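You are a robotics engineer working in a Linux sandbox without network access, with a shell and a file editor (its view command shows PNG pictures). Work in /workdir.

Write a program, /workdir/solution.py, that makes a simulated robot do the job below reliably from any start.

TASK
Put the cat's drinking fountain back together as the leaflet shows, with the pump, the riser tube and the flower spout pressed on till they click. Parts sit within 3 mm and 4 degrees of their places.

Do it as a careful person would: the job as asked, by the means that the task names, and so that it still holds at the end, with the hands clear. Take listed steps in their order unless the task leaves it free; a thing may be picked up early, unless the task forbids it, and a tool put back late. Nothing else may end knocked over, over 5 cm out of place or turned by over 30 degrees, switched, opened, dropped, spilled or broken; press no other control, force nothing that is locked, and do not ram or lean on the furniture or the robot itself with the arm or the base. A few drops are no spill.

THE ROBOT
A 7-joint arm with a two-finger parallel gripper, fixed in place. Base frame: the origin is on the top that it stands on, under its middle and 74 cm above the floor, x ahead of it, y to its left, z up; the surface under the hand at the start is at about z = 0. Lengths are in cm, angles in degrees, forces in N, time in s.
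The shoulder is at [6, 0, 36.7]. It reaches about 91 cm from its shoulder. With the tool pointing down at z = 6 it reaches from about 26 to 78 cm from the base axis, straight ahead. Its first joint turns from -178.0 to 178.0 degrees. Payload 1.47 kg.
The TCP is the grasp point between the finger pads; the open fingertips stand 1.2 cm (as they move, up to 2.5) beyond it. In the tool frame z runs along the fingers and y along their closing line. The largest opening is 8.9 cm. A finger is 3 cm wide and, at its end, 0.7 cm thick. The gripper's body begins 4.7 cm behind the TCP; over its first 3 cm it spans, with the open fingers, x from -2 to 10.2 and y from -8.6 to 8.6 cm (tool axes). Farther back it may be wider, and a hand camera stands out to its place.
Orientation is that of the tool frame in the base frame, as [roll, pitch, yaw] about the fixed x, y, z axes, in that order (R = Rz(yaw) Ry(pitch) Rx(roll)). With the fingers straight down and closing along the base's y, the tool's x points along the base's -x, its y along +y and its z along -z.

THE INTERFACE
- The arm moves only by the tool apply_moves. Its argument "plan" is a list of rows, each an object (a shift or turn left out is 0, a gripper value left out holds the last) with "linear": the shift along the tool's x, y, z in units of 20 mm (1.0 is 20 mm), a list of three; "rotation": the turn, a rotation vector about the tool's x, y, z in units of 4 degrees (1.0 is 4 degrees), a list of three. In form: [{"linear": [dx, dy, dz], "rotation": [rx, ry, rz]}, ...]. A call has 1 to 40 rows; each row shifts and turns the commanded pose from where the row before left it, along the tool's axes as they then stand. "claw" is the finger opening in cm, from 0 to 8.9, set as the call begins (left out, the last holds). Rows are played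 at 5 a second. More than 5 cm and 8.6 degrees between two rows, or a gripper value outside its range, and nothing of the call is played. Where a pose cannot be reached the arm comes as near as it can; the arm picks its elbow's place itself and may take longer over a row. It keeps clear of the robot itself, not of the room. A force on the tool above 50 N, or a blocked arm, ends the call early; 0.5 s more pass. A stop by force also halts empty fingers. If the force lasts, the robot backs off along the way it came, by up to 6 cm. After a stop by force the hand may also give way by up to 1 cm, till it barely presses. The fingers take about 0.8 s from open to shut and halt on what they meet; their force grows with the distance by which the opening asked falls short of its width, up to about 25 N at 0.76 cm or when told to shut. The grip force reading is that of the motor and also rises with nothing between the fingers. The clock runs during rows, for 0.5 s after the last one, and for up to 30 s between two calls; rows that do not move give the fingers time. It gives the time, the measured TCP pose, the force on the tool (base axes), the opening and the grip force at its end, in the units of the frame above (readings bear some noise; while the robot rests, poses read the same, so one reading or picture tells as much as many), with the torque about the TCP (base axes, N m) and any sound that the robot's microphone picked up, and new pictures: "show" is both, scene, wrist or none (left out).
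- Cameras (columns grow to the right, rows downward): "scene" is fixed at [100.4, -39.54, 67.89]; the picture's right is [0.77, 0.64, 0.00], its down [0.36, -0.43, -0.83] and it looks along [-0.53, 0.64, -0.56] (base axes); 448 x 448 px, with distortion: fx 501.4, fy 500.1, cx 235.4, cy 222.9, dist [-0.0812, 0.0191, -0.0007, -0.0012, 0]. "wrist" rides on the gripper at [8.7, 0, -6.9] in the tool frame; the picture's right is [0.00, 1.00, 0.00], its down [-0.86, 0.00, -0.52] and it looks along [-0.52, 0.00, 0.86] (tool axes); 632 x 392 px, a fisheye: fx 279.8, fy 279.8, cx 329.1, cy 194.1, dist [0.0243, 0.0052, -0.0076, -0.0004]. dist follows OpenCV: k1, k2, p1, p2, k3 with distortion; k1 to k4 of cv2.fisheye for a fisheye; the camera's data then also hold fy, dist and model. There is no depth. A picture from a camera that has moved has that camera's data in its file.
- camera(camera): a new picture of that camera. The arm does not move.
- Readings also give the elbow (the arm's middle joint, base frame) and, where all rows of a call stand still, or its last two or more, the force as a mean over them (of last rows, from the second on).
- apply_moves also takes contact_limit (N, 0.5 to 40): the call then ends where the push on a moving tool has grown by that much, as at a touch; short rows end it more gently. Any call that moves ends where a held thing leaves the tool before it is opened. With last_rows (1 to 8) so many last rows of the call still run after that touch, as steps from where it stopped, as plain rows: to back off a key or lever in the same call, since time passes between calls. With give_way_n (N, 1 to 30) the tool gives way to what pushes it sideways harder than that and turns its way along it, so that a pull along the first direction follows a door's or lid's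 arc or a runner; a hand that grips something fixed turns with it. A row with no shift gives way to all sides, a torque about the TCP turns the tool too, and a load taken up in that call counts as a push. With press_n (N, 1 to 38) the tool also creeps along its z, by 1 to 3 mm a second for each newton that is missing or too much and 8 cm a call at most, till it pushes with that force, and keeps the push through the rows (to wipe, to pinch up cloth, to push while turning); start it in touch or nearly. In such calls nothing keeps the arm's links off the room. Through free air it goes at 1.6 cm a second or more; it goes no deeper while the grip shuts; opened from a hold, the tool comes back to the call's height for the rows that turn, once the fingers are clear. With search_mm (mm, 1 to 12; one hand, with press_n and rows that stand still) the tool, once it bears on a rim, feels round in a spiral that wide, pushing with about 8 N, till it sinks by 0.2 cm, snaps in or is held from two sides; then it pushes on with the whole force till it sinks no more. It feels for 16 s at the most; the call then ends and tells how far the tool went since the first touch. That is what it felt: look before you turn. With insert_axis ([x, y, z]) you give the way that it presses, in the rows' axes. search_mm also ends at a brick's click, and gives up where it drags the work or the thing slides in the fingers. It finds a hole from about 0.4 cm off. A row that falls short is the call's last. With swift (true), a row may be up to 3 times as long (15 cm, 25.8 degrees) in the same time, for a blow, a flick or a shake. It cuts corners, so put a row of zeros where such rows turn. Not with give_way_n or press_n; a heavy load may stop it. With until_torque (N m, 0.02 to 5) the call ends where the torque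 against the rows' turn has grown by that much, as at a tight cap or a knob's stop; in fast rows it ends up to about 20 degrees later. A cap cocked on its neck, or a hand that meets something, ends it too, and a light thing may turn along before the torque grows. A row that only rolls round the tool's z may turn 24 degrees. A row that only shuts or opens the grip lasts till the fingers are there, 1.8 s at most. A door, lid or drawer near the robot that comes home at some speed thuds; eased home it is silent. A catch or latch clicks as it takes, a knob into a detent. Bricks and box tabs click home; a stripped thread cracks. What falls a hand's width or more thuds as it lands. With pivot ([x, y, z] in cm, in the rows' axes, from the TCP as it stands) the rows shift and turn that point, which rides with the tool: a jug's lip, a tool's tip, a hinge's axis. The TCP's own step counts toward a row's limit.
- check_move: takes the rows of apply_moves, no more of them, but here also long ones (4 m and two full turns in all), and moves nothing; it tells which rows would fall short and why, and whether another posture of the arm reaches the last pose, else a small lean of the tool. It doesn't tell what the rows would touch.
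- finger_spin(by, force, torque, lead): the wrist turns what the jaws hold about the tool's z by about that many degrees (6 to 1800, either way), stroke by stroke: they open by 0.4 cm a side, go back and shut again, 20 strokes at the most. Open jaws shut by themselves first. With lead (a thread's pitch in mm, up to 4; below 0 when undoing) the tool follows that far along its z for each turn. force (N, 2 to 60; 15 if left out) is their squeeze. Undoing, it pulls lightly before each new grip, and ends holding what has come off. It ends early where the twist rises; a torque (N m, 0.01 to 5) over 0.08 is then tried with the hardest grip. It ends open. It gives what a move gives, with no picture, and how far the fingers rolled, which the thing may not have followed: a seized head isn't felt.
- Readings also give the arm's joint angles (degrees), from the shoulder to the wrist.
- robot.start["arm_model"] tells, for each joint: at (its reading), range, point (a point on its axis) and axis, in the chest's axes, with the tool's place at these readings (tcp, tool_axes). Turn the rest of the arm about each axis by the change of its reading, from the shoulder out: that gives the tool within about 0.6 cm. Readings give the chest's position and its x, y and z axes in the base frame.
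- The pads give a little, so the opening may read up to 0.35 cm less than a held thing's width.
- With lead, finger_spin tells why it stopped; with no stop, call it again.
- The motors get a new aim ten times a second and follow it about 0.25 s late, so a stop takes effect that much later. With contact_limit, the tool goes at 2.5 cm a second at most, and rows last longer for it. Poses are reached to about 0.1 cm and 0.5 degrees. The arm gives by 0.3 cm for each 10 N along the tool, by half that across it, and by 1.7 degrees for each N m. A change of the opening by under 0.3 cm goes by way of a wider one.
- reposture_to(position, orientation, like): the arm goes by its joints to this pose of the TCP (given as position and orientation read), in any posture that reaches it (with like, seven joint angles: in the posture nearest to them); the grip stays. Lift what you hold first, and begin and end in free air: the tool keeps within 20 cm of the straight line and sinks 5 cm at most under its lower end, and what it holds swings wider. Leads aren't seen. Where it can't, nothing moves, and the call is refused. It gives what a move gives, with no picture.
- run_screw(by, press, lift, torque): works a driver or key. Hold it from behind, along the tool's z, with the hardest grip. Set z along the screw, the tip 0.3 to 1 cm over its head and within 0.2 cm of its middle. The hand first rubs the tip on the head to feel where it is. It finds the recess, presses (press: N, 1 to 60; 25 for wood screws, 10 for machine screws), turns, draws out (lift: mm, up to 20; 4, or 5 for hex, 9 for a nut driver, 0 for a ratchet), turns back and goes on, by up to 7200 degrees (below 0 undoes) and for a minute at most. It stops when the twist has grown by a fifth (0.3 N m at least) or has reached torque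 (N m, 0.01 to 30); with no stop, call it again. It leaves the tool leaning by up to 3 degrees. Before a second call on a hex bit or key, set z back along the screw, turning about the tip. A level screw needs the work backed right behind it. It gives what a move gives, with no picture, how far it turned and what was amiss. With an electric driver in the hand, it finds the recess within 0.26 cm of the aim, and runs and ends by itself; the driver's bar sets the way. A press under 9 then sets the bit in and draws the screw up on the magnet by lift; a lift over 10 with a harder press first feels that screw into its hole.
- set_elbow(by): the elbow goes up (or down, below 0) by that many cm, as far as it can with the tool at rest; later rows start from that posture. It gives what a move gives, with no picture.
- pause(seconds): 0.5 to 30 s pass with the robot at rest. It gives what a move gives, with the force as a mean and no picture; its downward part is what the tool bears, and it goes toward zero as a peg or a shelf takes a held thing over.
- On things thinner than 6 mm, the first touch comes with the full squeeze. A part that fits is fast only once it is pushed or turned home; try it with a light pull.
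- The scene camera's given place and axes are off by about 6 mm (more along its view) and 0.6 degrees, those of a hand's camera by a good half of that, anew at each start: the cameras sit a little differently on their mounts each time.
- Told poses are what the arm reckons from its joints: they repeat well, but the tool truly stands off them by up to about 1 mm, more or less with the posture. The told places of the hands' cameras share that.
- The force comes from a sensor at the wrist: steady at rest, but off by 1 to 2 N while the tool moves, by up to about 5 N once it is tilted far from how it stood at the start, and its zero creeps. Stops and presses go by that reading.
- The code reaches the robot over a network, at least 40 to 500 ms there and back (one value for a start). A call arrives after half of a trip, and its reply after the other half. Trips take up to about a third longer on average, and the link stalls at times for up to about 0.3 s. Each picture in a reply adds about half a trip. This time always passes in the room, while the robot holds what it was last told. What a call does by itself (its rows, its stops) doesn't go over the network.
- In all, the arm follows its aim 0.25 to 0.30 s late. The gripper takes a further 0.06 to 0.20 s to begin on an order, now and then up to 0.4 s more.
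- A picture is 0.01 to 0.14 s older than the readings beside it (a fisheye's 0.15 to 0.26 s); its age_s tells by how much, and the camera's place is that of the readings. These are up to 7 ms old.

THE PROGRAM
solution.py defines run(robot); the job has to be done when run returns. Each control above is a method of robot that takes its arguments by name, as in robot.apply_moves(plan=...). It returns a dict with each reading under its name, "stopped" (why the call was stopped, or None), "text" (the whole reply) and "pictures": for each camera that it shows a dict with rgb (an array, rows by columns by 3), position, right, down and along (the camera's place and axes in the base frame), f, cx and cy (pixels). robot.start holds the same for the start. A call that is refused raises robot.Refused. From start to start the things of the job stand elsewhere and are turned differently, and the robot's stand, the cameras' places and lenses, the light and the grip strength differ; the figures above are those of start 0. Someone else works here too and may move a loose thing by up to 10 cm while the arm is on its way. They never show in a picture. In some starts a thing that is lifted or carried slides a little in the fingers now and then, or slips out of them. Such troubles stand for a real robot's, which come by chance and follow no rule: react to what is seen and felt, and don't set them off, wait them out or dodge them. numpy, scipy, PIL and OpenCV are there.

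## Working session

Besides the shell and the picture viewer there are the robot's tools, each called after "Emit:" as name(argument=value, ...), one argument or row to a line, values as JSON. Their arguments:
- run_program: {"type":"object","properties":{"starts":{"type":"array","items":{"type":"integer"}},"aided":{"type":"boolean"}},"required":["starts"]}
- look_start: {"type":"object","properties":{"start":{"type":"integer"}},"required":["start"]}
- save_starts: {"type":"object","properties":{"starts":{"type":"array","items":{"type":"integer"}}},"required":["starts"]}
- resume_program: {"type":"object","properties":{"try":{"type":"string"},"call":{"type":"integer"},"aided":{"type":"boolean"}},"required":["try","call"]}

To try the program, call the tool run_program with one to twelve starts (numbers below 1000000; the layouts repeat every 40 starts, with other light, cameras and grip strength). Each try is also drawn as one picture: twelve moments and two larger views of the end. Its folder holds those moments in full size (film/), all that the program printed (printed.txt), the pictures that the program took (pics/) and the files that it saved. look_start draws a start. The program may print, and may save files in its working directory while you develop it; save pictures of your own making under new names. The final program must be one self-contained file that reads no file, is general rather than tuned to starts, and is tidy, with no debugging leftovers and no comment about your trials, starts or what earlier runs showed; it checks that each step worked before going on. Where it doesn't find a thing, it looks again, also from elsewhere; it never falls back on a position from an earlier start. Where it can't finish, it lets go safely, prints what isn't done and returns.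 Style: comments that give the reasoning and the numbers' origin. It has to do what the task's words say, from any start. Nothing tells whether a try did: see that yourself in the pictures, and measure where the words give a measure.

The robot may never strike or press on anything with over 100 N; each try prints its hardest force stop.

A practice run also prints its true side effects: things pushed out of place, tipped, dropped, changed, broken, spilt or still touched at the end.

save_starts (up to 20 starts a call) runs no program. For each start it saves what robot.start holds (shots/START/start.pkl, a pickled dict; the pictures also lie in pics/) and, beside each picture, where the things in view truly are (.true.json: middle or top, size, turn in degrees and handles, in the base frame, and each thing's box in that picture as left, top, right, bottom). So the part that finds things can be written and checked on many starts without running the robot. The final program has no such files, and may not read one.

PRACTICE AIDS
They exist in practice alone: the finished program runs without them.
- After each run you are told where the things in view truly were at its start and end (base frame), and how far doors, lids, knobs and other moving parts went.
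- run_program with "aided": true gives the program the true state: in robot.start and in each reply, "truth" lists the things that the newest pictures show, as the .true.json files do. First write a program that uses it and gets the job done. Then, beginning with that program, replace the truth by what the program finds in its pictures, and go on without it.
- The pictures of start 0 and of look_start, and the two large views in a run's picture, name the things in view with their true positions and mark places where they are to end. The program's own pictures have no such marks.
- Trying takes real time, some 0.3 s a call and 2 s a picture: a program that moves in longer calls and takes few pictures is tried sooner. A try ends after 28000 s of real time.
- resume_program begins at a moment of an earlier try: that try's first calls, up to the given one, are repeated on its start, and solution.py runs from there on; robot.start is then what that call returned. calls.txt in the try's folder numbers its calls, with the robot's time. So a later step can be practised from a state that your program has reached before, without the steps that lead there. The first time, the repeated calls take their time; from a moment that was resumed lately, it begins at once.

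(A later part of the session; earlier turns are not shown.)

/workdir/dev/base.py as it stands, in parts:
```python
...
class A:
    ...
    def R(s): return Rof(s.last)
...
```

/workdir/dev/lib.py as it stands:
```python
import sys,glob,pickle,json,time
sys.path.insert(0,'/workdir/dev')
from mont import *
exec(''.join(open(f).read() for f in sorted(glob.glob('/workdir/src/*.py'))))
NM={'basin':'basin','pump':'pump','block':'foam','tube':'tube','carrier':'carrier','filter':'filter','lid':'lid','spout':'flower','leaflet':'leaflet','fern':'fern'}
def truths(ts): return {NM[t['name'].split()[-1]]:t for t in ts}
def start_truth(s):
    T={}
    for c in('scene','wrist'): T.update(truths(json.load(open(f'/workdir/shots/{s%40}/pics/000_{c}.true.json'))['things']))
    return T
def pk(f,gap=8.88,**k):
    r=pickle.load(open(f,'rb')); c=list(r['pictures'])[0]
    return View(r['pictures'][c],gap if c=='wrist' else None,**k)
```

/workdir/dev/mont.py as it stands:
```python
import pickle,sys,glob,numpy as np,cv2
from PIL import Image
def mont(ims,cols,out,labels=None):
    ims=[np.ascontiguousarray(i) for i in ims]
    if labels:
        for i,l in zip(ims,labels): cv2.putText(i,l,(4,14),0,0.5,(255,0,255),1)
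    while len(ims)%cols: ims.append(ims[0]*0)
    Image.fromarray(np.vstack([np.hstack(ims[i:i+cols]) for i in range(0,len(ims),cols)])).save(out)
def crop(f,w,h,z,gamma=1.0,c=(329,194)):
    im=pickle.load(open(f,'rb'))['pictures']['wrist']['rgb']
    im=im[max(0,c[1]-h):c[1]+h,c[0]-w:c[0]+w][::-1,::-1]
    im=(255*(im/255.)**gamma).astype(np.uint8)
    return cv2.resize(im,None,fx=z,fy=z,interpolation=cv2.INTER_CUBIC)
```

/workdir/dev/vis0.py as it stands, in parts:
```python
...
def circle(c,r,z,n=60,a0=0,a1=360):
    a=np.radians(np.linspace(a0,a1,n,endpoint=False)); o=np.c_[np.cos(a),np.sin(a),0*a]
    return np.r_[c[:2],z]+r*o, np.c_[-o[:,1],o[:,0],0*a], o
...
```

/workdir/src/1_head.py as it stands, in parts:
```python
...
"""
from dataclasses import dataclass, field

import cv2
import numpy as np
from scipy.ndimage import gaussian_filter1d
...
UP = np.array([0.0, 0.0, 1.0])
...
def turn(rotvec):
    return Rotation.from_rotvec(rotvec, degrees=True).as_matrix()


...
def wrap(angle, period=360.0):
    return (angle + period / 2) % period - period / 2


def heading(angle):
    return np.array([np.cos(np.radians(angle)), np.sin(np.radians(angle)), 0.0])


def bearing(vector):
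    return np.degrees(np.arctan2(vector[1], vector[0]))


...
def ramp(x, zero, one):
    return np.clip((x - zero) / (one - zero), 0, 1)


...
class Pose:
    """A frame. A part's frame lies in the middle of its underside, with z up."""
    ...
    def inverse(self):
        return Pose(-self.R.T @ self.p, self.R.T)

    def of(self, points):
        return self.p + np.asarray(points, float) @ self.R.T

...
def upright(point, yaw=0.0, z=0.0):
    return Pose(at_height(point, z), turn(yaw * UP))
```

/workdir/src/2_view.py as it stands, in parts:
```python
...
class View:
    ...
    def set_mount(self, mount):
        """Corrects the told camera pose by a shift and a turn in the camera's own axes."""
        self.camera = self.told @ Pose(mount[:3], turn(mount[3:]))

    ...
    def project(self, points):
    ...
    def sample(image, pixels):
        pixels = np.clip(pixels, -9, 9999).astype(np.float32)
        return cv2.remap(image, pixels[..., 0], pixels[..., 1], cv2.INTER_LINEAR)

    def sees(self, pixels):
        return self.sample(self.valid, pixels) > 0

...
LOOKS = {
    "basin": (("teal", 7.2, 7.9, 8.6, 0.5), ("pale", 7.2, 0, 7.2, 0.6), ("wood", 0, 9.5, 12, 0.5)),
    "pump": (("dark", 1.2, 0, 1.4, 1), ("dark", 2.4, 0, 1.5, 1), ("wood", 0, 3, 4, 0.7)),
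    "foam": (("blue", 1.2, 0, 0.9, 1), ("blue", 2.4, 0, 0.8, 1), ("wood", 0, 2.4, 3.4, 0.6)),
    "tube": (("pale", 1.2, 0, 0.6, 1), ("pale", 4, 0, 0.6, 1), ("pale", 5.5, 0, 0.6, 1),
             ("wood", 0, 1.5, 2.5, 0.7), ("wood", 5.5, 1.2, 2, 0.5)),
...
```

View /workdir/view/a.png

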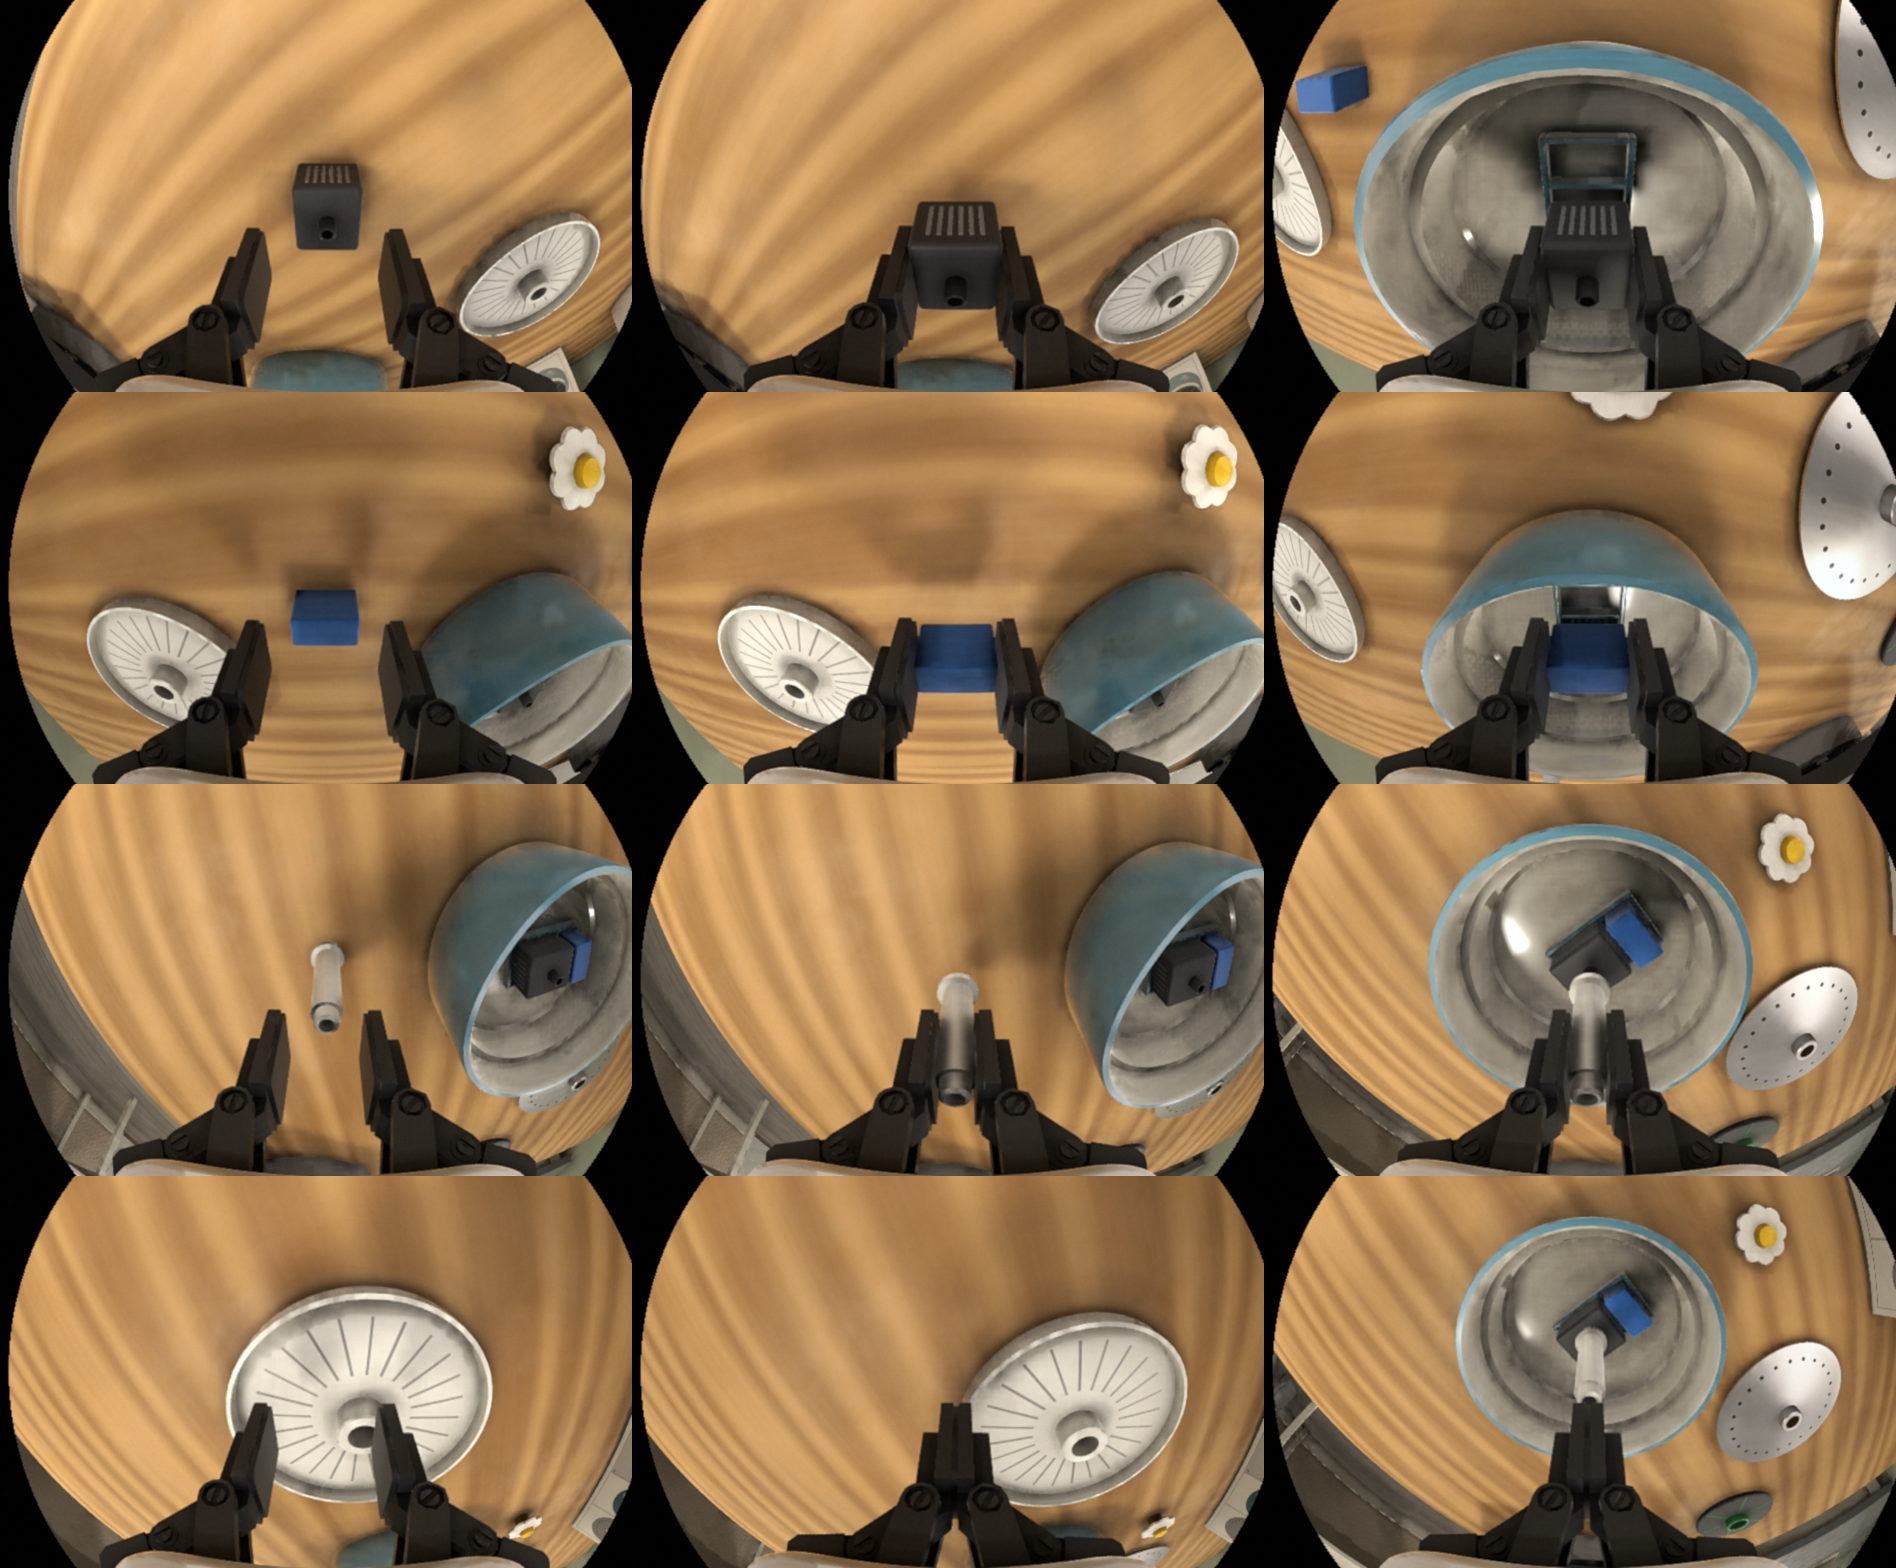

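View /workdir/view/b.png

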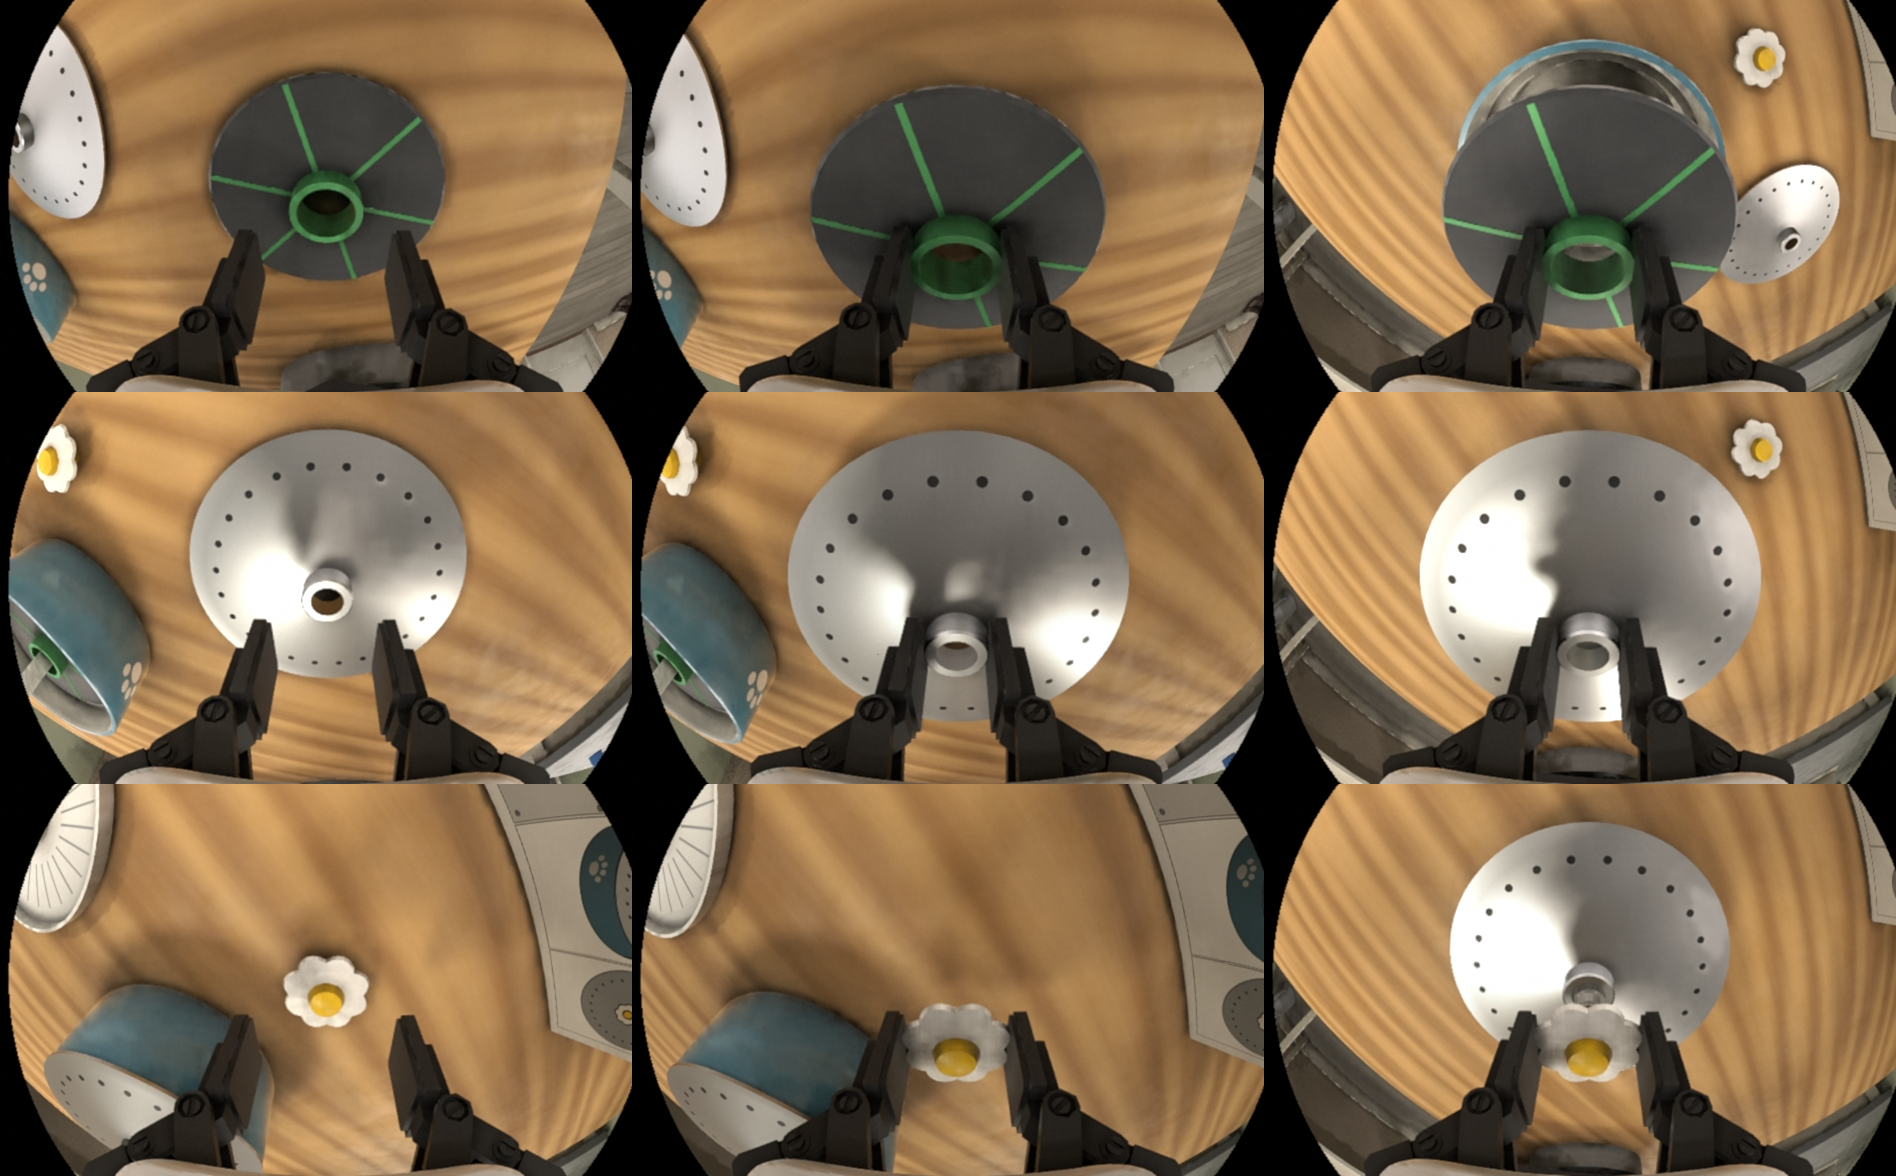

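```bash
cd /workdir && cat > src/3_edges.py <<'EOF'


# ---------------------------------------------------------------- placing things by their edges
# A curve is an array of three layers: points, directions along it and outward directions.

def ring(radius, z, facing=0.0, span=360.0, count=40, x=0.0):
    angles = np.radians(facing + span * ((np.arange(count) + 0.5) / count - 0.5))
    out = np.column_stack([np.cos(angles), np.sin(angles), np.zeros(count)])
    return np.array([radius * out + [x, 0, z], np.cross(UP, out), out])


def line(a, b, out, count=8):
    a, b = np.array(a, float), np.array(b, float)
    points = a + np.linspace(0.12, 0.88, count)[:, None] * (b - a)
    return np.array([points, np.tile((b - a) / np.linalg.norm(b - a), (count, 1)), np.tile(out, (count, 1))])


def repeated(curve, times):
    return np.hstack([curve @ turn(360 * k / times * UP).T for k in range(times)])


def flanks(eye, radius, low, high):
    """The two sides of an upright cylinder as the eye sees them."""
    spread = np.degrees(np.arccos(min(radius / max(np.hypot(*eye[:2]), 1e-6), 1)))
    outs = [heading(bearing(eye) + side * spread) for side in (-1, 1)]
    return np.hstack([line(radius * out + low * UP, radius * out + high * UP, out) for out in outs])


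def box_outline(eye, half_x, half_y, low, high):
    """The edges of a box that part a face which the eye sees from one which it does not."""
    half, middle = np.array([half_x, half_y, (high - low) / 2]), (high + low) / 2 * UP
    axes, curves = np.eye(3), []
    for i, a, b in product(range(3), (-1, 1), (-1, 1)):
        first, second = a * axes[(i + 1) % 3], b * axes[(i + 2) % 3]
        if ((eye - middle - half * first) @ first > 0.6) != ((eye - middle - half * second) @ second > 0.6):
            centre = middle + half * (first + second)
            curves.append(line(centre - half * axes[i], centre + half * axes[i], first + second))
    return np.hstack(curves)


class Edge(NamedTuple):
    curve: np.ndarray
    channel: str
    sign: int            # 1 if the channel rises outward, or is highest on a stripe
    stripe: bool = False
    fine: bool = False   # easily confused, so only used once the fit is near


def edges_of(name, eye):
    """What a thing shows to an eye at this place in its frame."""
    near, far = bearing(eye), bearing(eye) + 180
    if name == "basin":
        bars = [line([x, -1.9, 1.37], [x, 1.9, 1.37], [1, 0, 0]) for x in (-2.2, 2.2, 4.38)]
        bars += [line([-2.2, y, 1.37], [4.38, y, 1.37], [0, 1, 0], 14) for y in (-1.9, 1.9)]
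        return [Edge(ring(8.02, 7.2, far, 330, 66), "cool", 1), Edge(ring(8.44, 7.2, far, 200), "cool", -1),
                Edge(np.hstack(bars), "cool", 1, stripe=True, fine=True)]
    if name == "pump":
        return [Edge(box_outline(eye, 1.922, 1.631, 0.138, 2.935), "light", 1),
                Edge(ring(0.26, 3.93, count=10), "light", 1, fine=True)]
    if name == "foam":
        return [Edge(box_outline(eye, 0.85, 1.646, 0.0, 2.762), "cool", -1)]
    if name == "tube":
        return [Edge(flanks(eye, 0.78, 1.0, 6.0), "cool", -1), Edge(ring(1.09, 0.15, near, 150, 12), "cool", -1),
                Edge(ring(0.35, 7.0, count=14), "light", 1, fine=True)]
    if name == "carrier":
        slots = repeated(line([2.6, 0, 0.3], [6.4, 0, 0.3], [0, 1, 0], 3), 24)
        return [Edge(ring(7.70, 1.46, far, 220), "cool", -1), Edge(ring(7.3, 0.1, near, 100, 20), "cool", -1),
                Edge(ring(0.865, 2.04, count=16), "light", 1, fine=True),
                Edge(slots, "light", -1, stripe=True, fine=True)]
    if name == "filter":
        spokes = repeated(line([2.4, 0, 0.9], [6.6, 0, 0.9], [0, 1, 0], 5), 6)
        return [Edge(ring(6.94, 0.85, far, 240), "cool", -1), Edge(ring(6.94, 0.85, near, 120, 20), "light", 1),
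                Edge(ring(1.957, 2.32, far, 160, 14), "green", -1, fine=True),
                Edge(ring(1.544, 2.32, count=20), "light", 1, fine=True),
                Edge(spokes, "green", 1, stripe=True, fine=True)]
    if name == "lid":
        dots = repeated(ring(0.17, 1.0, count=4, x=6.95), 24)
        return [Edge(ring(8.56, 0.76, count=60), "cool", -1),
                Edge(ring(0.862, 2.72, count=16), "light", 1, fine=True), Edge(dots, "light", 1, fine=True)]
    petals = repeated(ring(0.7, 1.9, span=100, count=5, x=1.55), 8)
    return [Edge(ring(0.94, 2.0, near, 200, 14), "yellow", -1), Edge(ring(0.77, 2.52, far, 100, 8), "yellow", -1),
            Edge(petals, "cool", -1, fine=True)]


def measure(view, pose, edge, window):
    """Looks across a curve for its edge, within a window of pixels. Gives the points in view,
    how each moves in the picture when it moves in space, the edge's offset, and its strength."""
    points, along, out = pose.of(edge.curve[0]), edge.curve[1] @ pose.R.T, edge.curve[2] @ pose.R.T
    pixels = view.project(points)
    slopes = np.stack([view.project(points + 0.01 * axis) - pixels for axis in np.eye(3)], -1) / 0.01
    tangent = np.einsum("nij,nj->ni", slopes, along)
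    tangent /= np.linalg.norm(tangent, axis=1, keepdims=True) + 1e-9
    normal = tangent[:, ::-1] * [-1, 1]
    normal *= np.sign(np.einsum("ni,nij,nj->n", normal, slopes, out))[:, None]
    steps = np.arange(-window - 3, window + 3.1, 0.5)
    path = pixels[:, None] + steps[:, None] * normal[:, None]
    profile = sum(view.sample(view.channels[edge.channel], path + k * tangent[:, None]) for k in (-1, 0, 1)) / 3
    if edge.stripe:
        response = -6 * gaussian_filter1d(profile, 2.4, order=2)
    else:
        response = 2 * gaussian_filter1d(profile, 1.3, order=1)
    clear = view.sees(path)
    response = (edge.sign * response * clear)[:, 5:-5]
    best = response[:, 1:-1].argmax(1) + 1
    before, peak, after = (response[np.arange(len(best)), best + k] for k in (-1, 0, 1))
    offset = steps[best + 5] + 0.25 * np.clip((before - after) / (before - 2 * peak + after - 1e-9), -1, 1)
    strength = peak * (peak >= before) * (peak >= after)
    seen = clear[:, len(steps) // 2]
    return points[seen], np.einsum("ni,nij->nj", normal, slopes)[seen], offset[seen], strength[seen]


class Fit(NamedTuple):
    pose: Pose
    support: float       # the share of the edges in view that lie within a pixel of their place
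    mount: np.ndarray


# How far a fit may go from its guess: shifts along and turns about three axes.
ON_LEVEL = (3, 3, 0, 0, 0, 30)
WIDE, NARROW = (14, 10, 7, 4, 3, 2), (4, 3, 2)


def fit(views, name, guess, freedom=ON_LEVEL, windows=NARROW, about=None, mount_freedom=0.0):
    """Moves a thing, and if asked the camera's mount, till its edges lie on those in the views.
    The freedom is meant in the frame 'about', by default a level one at the thing."""
    about = about or Pose(guess.p)
    scale = np.r_[freedom, np.full(6, mount_freedom)]
    state, pose, support = np.zeros(12), guess, 0.0
    mount = views[0].mount
    for window in windows:
        rows, offsets, strengths = [], [], []
        for view in views:
            for edge in edges_of(name, pose.inverse().of(view.camera.p)):
                if edge.fine and window > 4:
                    continue
                points, slope, offset, strength = measure(view, pose, edge, window)
                rows.append(np.hstack([slope @ about.R, np.radians(np.cross(points - about.of(state[:3]), slope)) @ about.R,
                                       -slope @ view.camera.R,
                                       -np.radians(np.cross(points - view.camera.p, slope)) @ view.camera.R]))
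                offsets.append(offset)
                strengths.append(strength)
        rows, offsets = np.vstack(rows) * scale, np.concatenate(offsets)
        trust = ramp(np.concatenate(strengths), 1, 3)   # the pictures' grain gives about 1
        if len(offsets) < 10:
            return Fit(guess, 0.0, mount)
        # Weighted least squares; the weights shut out stray edges more and more.
        step, so_far = np.zeros(12), state / np.maximum(scale, 1e-9)
        for spread in np.geomspace(window / 2, max(window / 8, 0.35), 5):
            weight = trust / (1 + ((offsets - rows @ step) / spread) ** 2) ** 2 / (2 * spread) ** 2
            step = np.linalg.solve(rows.T * weight @ rows + np.eye(12), rows.T * weight @ offsets - so_far)
        state += step * scale
        pose = about @ Pose(state[:3], turn(state[3:6])) @ about.inverse() @ guess
        support = float(np.mean(trust * (np.abs(offsets - rows @ step) < 1)))
        if mount_freedom:
            for view in views:
                view.set_mount(mount + state[6:])
    return Fit(pose, support, mount + state[6:])
EOF
python3 - <<'EOF'
import re
p='/workdir/src/1_head.py'; s=open(p).read()
s=s.replace("from dataclasses import dataclass, field\n","from dataclasses import dataclass, field\nfrom itertools import product\nfrom typing import NamedTuple\n"); open(p,'w').write(s)
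p='/workdir/src/2_view.py'; s=open(p).read()
s=s.replace("        self.camera = self.told @ Pose(mount[:3], turn(mount[3:]))","        self.mount = mount\n        self.camera = self.told @ Pose(mount[:3], turn(mount[3:]))"); open(p,'w').write(s)
EOF
cat >> dev/lib.py <<'EOF'
np.set_printoptions(precision=2,suppress=True,linewidth=200)
def draw(v,name,pose,size=480,w=2):
    z=4; im=cv2.resize(v.rgb,None,fx=z,fy=z,interpolation=cv2.INTER_CUBIC); U=[]
    for e in edges_of(name,pose.inverse().of(v.camera.p)):
        P,sl,off,st=measure(v,pose,e,w); u=v.project(P); U.append(u)
        for a,o,s in zip(u,off,st): cv2.circle(im,tuple(int(b) for b in (a+.5)*z),2,(0,255,0) if abs(o)<1 and s>2 else (255,0,0),-1)
    U=np.vstack(U)
    if not len(U): U=np.array([[0,0],[632,392.]])
    c=(U.min(0)+U.max(0))/2*z; h=int((U.max(0)-U.min(0)).max()*z/2+40)
    return cv2.resize(cv2.getRectSubPix(im,(2*h,2*h),(float(c[0]),float(c[1]))),(size,size),interpolation=cv2.INTER_AREA)
def tpose(t): return upright(t['centre'],t['yaw'],t['foot_top_z'][0])
OLD={v:k for k,v in NM.items()}
EOF
cat > dev/t2.py <<'EOF'
from lib import *
D='/workdir/runs/005_start10/'; T=start_truth(10)
V={n:[pk(f) for f in sorted(glob.glob(D+OLD[n]+'_*.pkl'))] for n in LOOKS}
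t0=time.time()
f=fit(V['basin'],'basin',tpose(T['basin']),windows=WIDE+(2,2),mount_freedom=.4); print(f.pose.p,f.pose.yaw,f.support,f.mount,time.time()-t0)
ims=[]
for n in LOOKS:
    for v in V[n]: v.set_mount(f.mount)
    g=fit(V[n],n,tpose(T[n]),windows=WIDE); print(n,len(V[n]),g.pose.p-tpose(T[n]).p,round(wrap(g.pose.yaw-T[n]['yaw']),1),round(g.support,2))
    ims.append(draw(V[n][0],n,g.pose))
mont(ims,4,'/workdir/view/a.png')
EOF
cd dev && python3 t2.py
```

```text
[47.14  8.46  0.  ] -40.02339668293734 0.9845330119132996 [ 0.22 -0.03  0.27 -0.43 -0.04 -0.1 ] 0.05159282684326172
basin 4 [ 0.04 -0.04  0.  ] -0.0 0.98
pump 8 [ 0.02 -0.    0.  ] 0.3 0.96
foam 2 [-0.   -0.09  0.  ] 0.2 0.93
tube 8 [ 0.04 -0.06  0.  ] -0.0 0.94
carrier 2 [-0.06 -0.03  0.  ] -0.4 0.84
filter 2 [-0.03 -0.07  0.  ] 0.0 0.78
lid 2 [ 0.05 -0.08  0.  ] 2.3 0.56
flower 2 [ 0.05 -0.07  0.  ] 1.2 0.66
```

View /workdir/view/a.png

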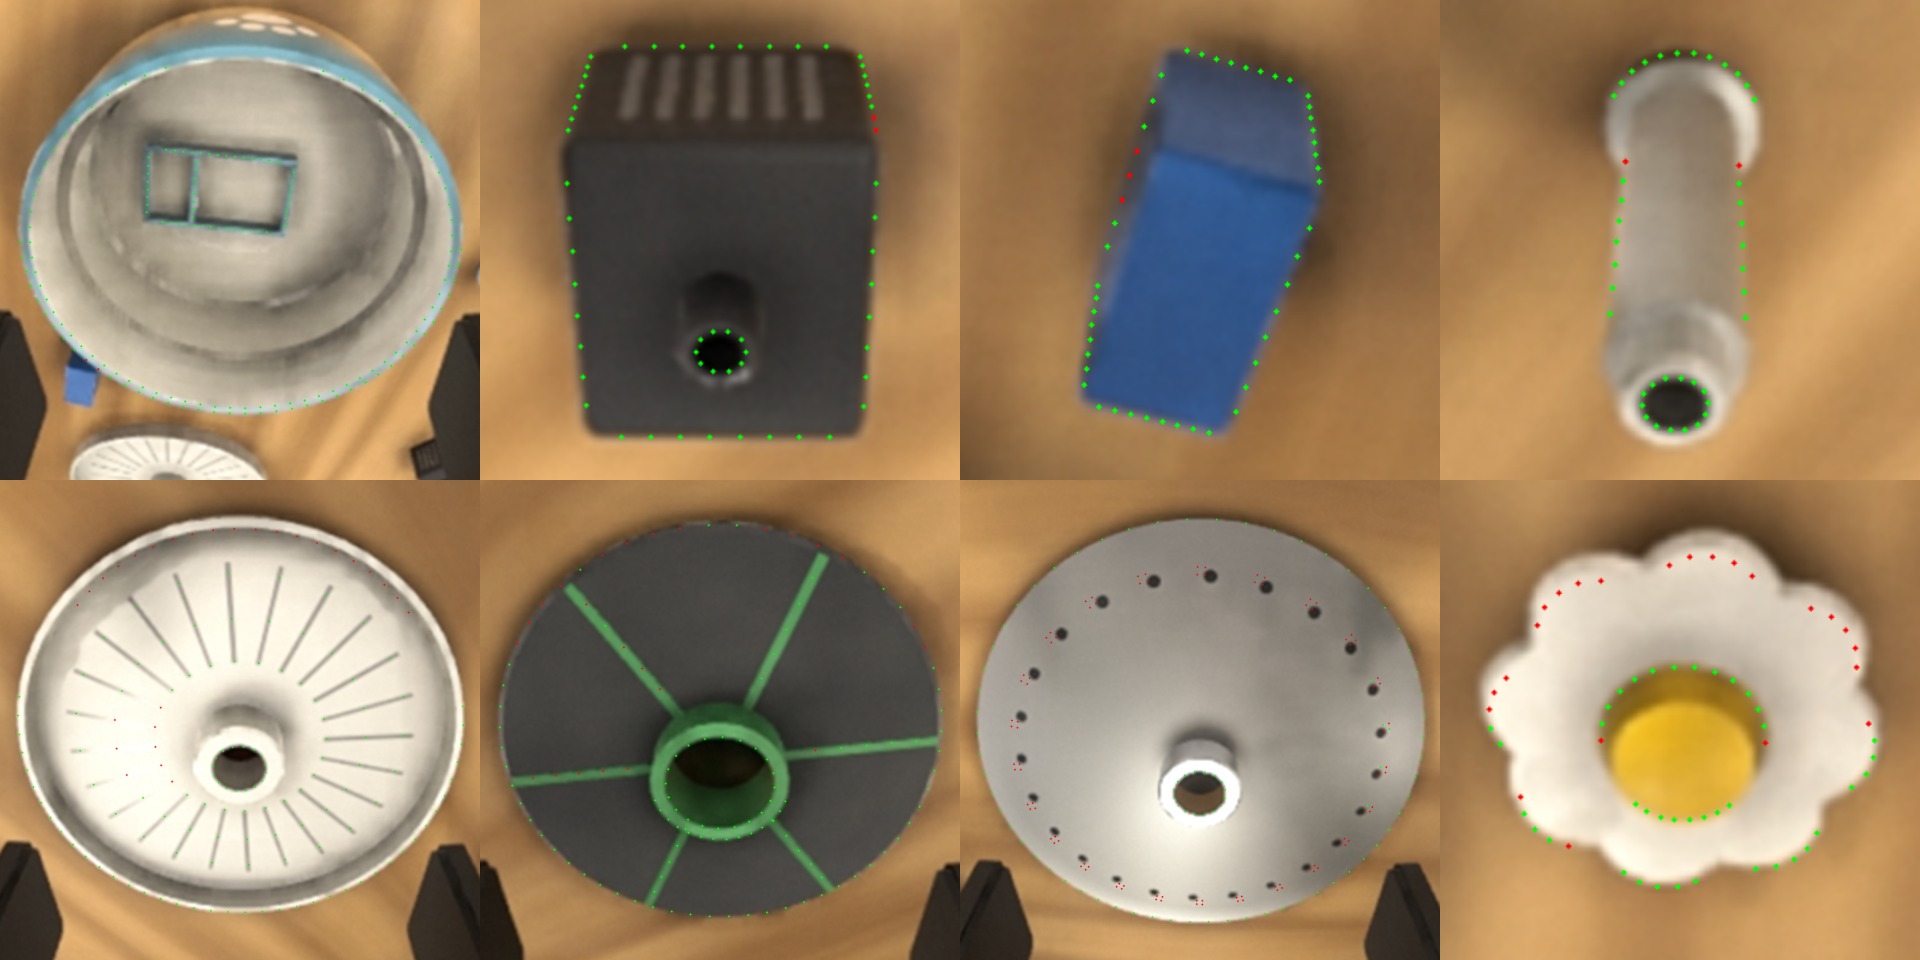

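```bash
cd /workdir && python3 - <<'EOF'
p='/workdir/src/3_edges.py'; s=open(p).read()
s=s.replace("""        dots = repeated(ring(0.17, 1.0, count=4, x=6.95), 24)
""","""        dots = repeated(ring(0.17, 1.2, count=4, x=6.9), 24) @ turn(7.5 * UP).T
""")
s=s.replace("Edge(ring(7.3, 0.1, near, 100, 20)","Edge(ring(7.7, 0.2, near, 100, 20)")
s=s.replace("""    petals = repeated(ring(0.7, 1.9, span=100, count=5, x=1.55), 8)
""","""    petals = repeated(ring(0.7, 1.9, span=100, count=5, x=1.55), 8)
    petals[0, petals[2] @ eye > 2, 2] = 1.55   # on the near side, their lower edge is the outline
""")
open(p,'w').write(s)
EOF
cat > dev/t3.py <<'EOF'
from lib import *
D='/workdir/runs/005_start10/'; T=start_truth(10)
V={n:[pk(f) for f in sorted(glob.glob(D+OLD[n]+'_*.pkl'))] for n in LOOKS}
for i in range(2): f=fit(V['basin'],'basin',tpose(T['basin']),windows=WIDE+(2,2),mount_freedom=.4)
print(f.mount)
ims=[]
for n in LOOKS:
    if n not in('basin','carrier'): V[n]+=[pk(f'/workdir/runs/007_start10/{OLD[n]}_above.pkl',6.)]
    for v in V[n]: v.set_mount(f.mount)
    g=fit(V[n],n,tpose(T[n]),windows=WIDE); print(n,round(wrap(g.pose.yaw-T[n]['yaw']),1),round(g.support,2))
    for k in range(len(edges_of(n,np.array([5,5,20.])))):
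      for half in ((0,1) if (n,k) in(('flower',2),) else (None,)):
        A=[];b=[];S=[]
        for v in V[n]:
            e=edges_of(n,g.pose.inverse().of(v.camera.p))[k]
            if half is not None: e=e._replace(curve=e.curve[:,(e.curve[0,:,2]>1.7)==half])
            P,sl,off,st=measure(v,g.pose,e,4); r=P-g.pose.p; r[:,2]=0; r/=np.linalg.norm(r,axis=1)[:,None]
            A.append(np.c_[(sl*r).sum(1),sl[:,2],np.linalg.norm(sl,axis=1)]); b.append(off); S.append(st)
        A=np.vstack(A);b=np.concatenate(b);S=np.concatenate(S)
        if not (n=='lid' and k==2): A=A[:,:2]
        x=np.zeros(A.shape[1])
        for s in (3,2,1,.5,.5,.3,.3): w=(S>2)/(1+((b-A@x)/s)**2)**2; x=np.linalg.solve(A.T*w@A+np.eye(len(x))*5,A.T*w@b)
        print('   ',k,half,e.channel,'dr,dz',np.round(x,3).tolist(),'med|res| %.2f -> %.2f'%(np.median(abs(b)),np.median(abs(b-A@x))),'strength',np.percentile(S,[10,50]))
    if n in('carrier','lid','flower','filter'): ims.append(draw(V[n][-1],n,g.pose,700))
mont(ims,2,'/workdir/view/a.png')
EOF
cd dev && python3 t3.py
```

```text
[ 0.23 -0.06  0.27 -0.5  -0.05 -0.13]
basin 0.0 0.98
    0 None cool dr,dz [0.003, -0.021] med|res| 0.15 -> 0.16 strength [10.19 15.41]
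    1 None cool dr,dz [-0.092, 0.119] med|res| 0.27 -> 0.09 strength [20.15 31.64]
    2 None cool dr,dz [0.004, -0.001] med|res| 0.13 -> 0.12 strength [5.19 8.62]
pump 0.2 0.94
    0 None light dr,dz [0.009, -0.002] med|res| 0.28 -> 0.24 strength [ 9.32 18.83]
    1 None light dr,dz [0.001, 0.009] med|res| 0.31 -> 0.27 strength [12.66 17.56]
foam 0.2 0.9
    0 None cool dr,dz [0.005, 0.015] med|res| 0.29 -> 0.27 strength [20.36 31.2 ]
tube 0.0 0.95
    0 None cool dr,dz [0.019, 0.0] med|res| 0.32 -> 0.17 strength [ 8.32 12.2 ]
    1 None cool dr,dz [-0.04, -0.13] med|res| 0.38 -> 0.20 strength [ 9.56 11.48]
    2 None light dr,dz [0.003, 0.006] med|res| 0.21 -> 0.19 strength [32.2  47.71]
carrier -0.4 0.92
    0 None cool dr,dz [0.01, 0.002] med|res| 0.13 -> 0.11 strength [19.54 22.66]
    1 None cool dr,dz [0.043, 0.364] med|res| 0.88 -> 0.71 strength [11.82 16.82]
    2 None light dr,dz [0.001, -0.02] med|res| 0.18 -> 0.11 strength [45.24 55.25]
    3 None light dr,dz [-0.0, 0.036] med|res| 0.23 -> 0.15 strength [11.62 20.59]
filter 0.0 0.79
    0 None cool dr,dz [0.026, -0.015] med|res| 0.20 -> 0.13 strength [13.14 16.34]
    1 None light dr,dz [-0.033, -0.263] med|res| 3.34 -> 2.77 strength [0.   4.84]
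    2 None green dr,dz [0.011, -0.014] med|res| 0.11 -> 0.11 strength [ 9.42 14.05]
    3 None light dr,dz [0.005, -0.009] med|res| 0.13 -> 0.10 strength [20.32 29.35]
    4 None green dr,dz [-0.0, 0.123] med|res| 0.86 -> 0.14 strength [ 8.64 10.44]
lid -0.0 0.46
    0 None cool dr,dz [0.007, 0.011] med|res| 0.17 -> 0.13 strength [12.8  18.66]
    1 None light dr,dz [0.003, 0.02] med|res| 0.23 -> 0.10 strength [25.15 61.98]
    2 None light dr,dz [-0.019, 0.044, 0.031] med|res| 2.53 -> 2.43 strength [-0.27  0.32]
flower 0.6 0.62
    0 None yellow dr,dz [0.009, 0.036] med|res| 0.38 -> 0.25 strength [16.73 22.1 ]
    1 None yellow dr,dz [0.002, 0.034] med|res| 0.41 -> 0.15 strength [29.61 35.14]
    2 0 cool dr,dz [0.135, -0.03] med|res| 2.45 -> 0.26 strength [ 7.53 11.73]
    2 1 cool dr,dz [0.075, -0.156] med|res| 0.62 -> 0.22 strength [14.35 20.04]
```

```bash
cd /workdir/dev && cat > t4.py <<'EOF'
from lib import *
D='/workdir/runs/005_start10/'; T=start_truth(10); m=np.array([0.23,-0.06,0.27,-0.5,-0.05,-0.13])
V=[pk(f,mount=m) for f in sorted(glob.glob(D+'lid_*.pkl'))]+[pk('/workdir/runs/007_start10/lid_above.pkl',6.,mount=m)]
g=fit(V,'lid',tpose(T['lid']),(3,3,0,0,0,0),WIDE).pose
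best=[]
for r in np.arange(6.6,7.3,.03):
  for z in np.arange(.7,1.6,.04):
    for ph in np.arange(0,15,.25):
        P=g.of(ring(r,z,ph+7.5,360,24)[0])[None]
        best.append((sum(v.sample(v.channels['light'],v.project(P)).mean() for v in V),r,z,ph))
print(sorted(best)[:4])
EOF
python3 t4.py
```

```text
[(np.float32(167.48979), np.float64(6.810000000000001), np.float64(0.8200000000000001), np.float64(0.0)), (np.float32(167.63974), np.float64(6.840000000000002), np.float64(0.78), np.float64(0.0)), (np.float32(168.59834), np.float64(6.780000000000001), np.float64(0.8600000000000001), np.float64(0.0)), (np.float32(168.72408), np.float64(6.810000000000001), np.float64(0.8200000000000001), np.float64(14.75))]
```

```bash
cd /workdir && python3 - <<'EOF'
p='/workdir/src/3_edges.py'; s=open(p).read()
s=s.replace("repeated(ring(0.17, 1.2, count=4, x=6.9), 24) @ turn(7.5 * UP).T","repeated(ring(0.18, 0.81, count=3, x=6.82), 24)")
s=s.replace("Edge(ring(7.7, 0.2, near, 100, 20)","Edge(ring(7.75, 0.6, near, 100, 20)")
s=s.replace("ring(0.7, 1.9, span=100, count=5, x=1.55)","ring(0.75, 1.75, span=90, count=5, x=1.59)").replace("2] = 1.55 ","2] = 1.45 ")
s=s.replace('Edge(ring(6.94, 0.85, near, 120, 20), "light", 1)','Edge(ring(6.94, 0.2, near, 100, 20), "cool", -1)')
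s=s.replace("line([2.4, 0, 0.9], [6.6, 0, 0.9]","line([2.4, 0, 1.02], [6.6, 0, 1.02]").replace("ring(6.94, 0.85, far, 240)","ring(6.96, 0.84, far, 240)")
s=s.replace("line([2.6, 0, 0.3], [6.4, 0, 0.3]","line([2.6, 0, 0.34], [6.4, 0, 0.34]")
s=s.replace("ring(8.44, 7.2, far, 200)","ring(8.35, 7.32, far, 200)")
s=s.replace("flanks(eye, 0.78, 1.0, 6.0)","flanks(eye, 0.8, 1.2, 6.0)").replace("ring(1.09, 0.15, near, 150, 12)","ring(1.05, 0.02, near, 150, 12)")
s=s.replace("ring(0.94, 2.0, near","ring(0.95, 2.03, near").replace("ring(0.77, 2.52, far","ring(0.77, 2.55, far")
open(p,'w').write(s)
EOF
cd dev && python3 t3.py
```

```text
[ 0.22 -0.1   0.28 -0.6  -0.05 -0.14]
basin 0.0 0.98
    0 None cool dr,dz [0.004, -0.017] med|res| 0.13 -> 0.12 strength [10.22 15.34]
    1 None cool dr,dz [-0.012, 0.018] med|res| 0.10 -> 0.09 strength [19.48 31.78]
    2 None cool dr,dz [0.004, 0.014] med|res| 0.14 -> 0.12 strength [5.19 8.6 ]
pump 0.1 0.92
    0 None light dr,dz [0.011, -0.017] med|res| 0.33 -> 0.26 strength [ 9.33 18.79]
    1 None light dr,dz [0.001, -0.006] med|res| 0.25 -> 0.24 strength [12.71 17.27]
foam 0.2 0.89
    0 None cool dr,dz [0.005, -0.003] med|res| 0.25 -> 0.24 strength [20.46 31.4 ]
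tube 0.1 0.97
    0 None cool dr,dz [-0.001, -0.0] med|res| 0.17 -> 0.16 strength [ 8.26 12.16]
    1 None cool dr,dz [0.0, -0.004] med|res| 0.19 -> 0.20 strength [ 9.47 11.54]
    2 None light dr,dz [0.005, -0.009] med|res| 0.22 -> 0.19 strength [31.8  47.48]
carrier -0.4 0.93
    0 None cool dr,dz [0.0, 0.016] med|res| 0.15 -> 0.08 strength [19.51 22.59]
    1 None cool dr,dz [-0.006, 0.457] med|res| 0.75 -> 0.34 strength [12.03 16.84]
    2 None light dr,dz [0.004, -0.026] med|res| 0.20 -> 0.08 strength [44.77 55.41]
    3 None light dr,dz [-0.0, -0.0] med|res| 0.13 -> 0.13 strength [12.89 20.69]
filter 0.1 0.98
    0 None cool dr,dz [0.003, 0.005] med|res| 0.14 -> 0.14 strength [13.13 16.37]
    1 None cool dr,dz [0.042, 0.223] med|res| 0.58 -> 0.23 strength [10.12 10.97]
    2 None green dr,dz [0.006, -0.007] med|res| 0.11 -> 0.10 strength [ 9.24 14.02]
    3 None light dr,dz [0.005, -0.009] med|res| 0.11 -> 0.10 strength [20.52 29.62]
    4 None green dr,dz [-0.0, 0.008] med|res| 0.12 -> 0.09 strength [ 8.59 10.62]
lid -0.1 0.97
    0 None cool dr,dz [0.011, 0.004] med|res| 0.19 -> 0.12 strength [12.72 18.62]
    1 None light dr,dz [0.004, -0.003] med|res| 0.13 -> 0.11 strength [25.37 61.93]
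    2 None light dr,dz [-0.039, 0.021, 0.004] med|res| 0.37 -> 0.15 strength [27.99 39.  ]
flower 0.6 0.89
    0 None yellow dr,dz [-0.012, 0.011] med|res| 0.45 -> 0.38 strength [16.77 22.08]
    1 None yellow dr,dz [0.005, 0.021] med|res| 0.35 -> 0.23 strength [29.41 35.03]
    2 0 cool dr,dz [0.011, 0.027] med|res| 0.25 -> 0.26 strength [ 7.56 12.74]
    2 1 cool dr,dz [0.014, -0.024] med|res| 0.27 -> 0.22 strength [14.33 20.52]
```

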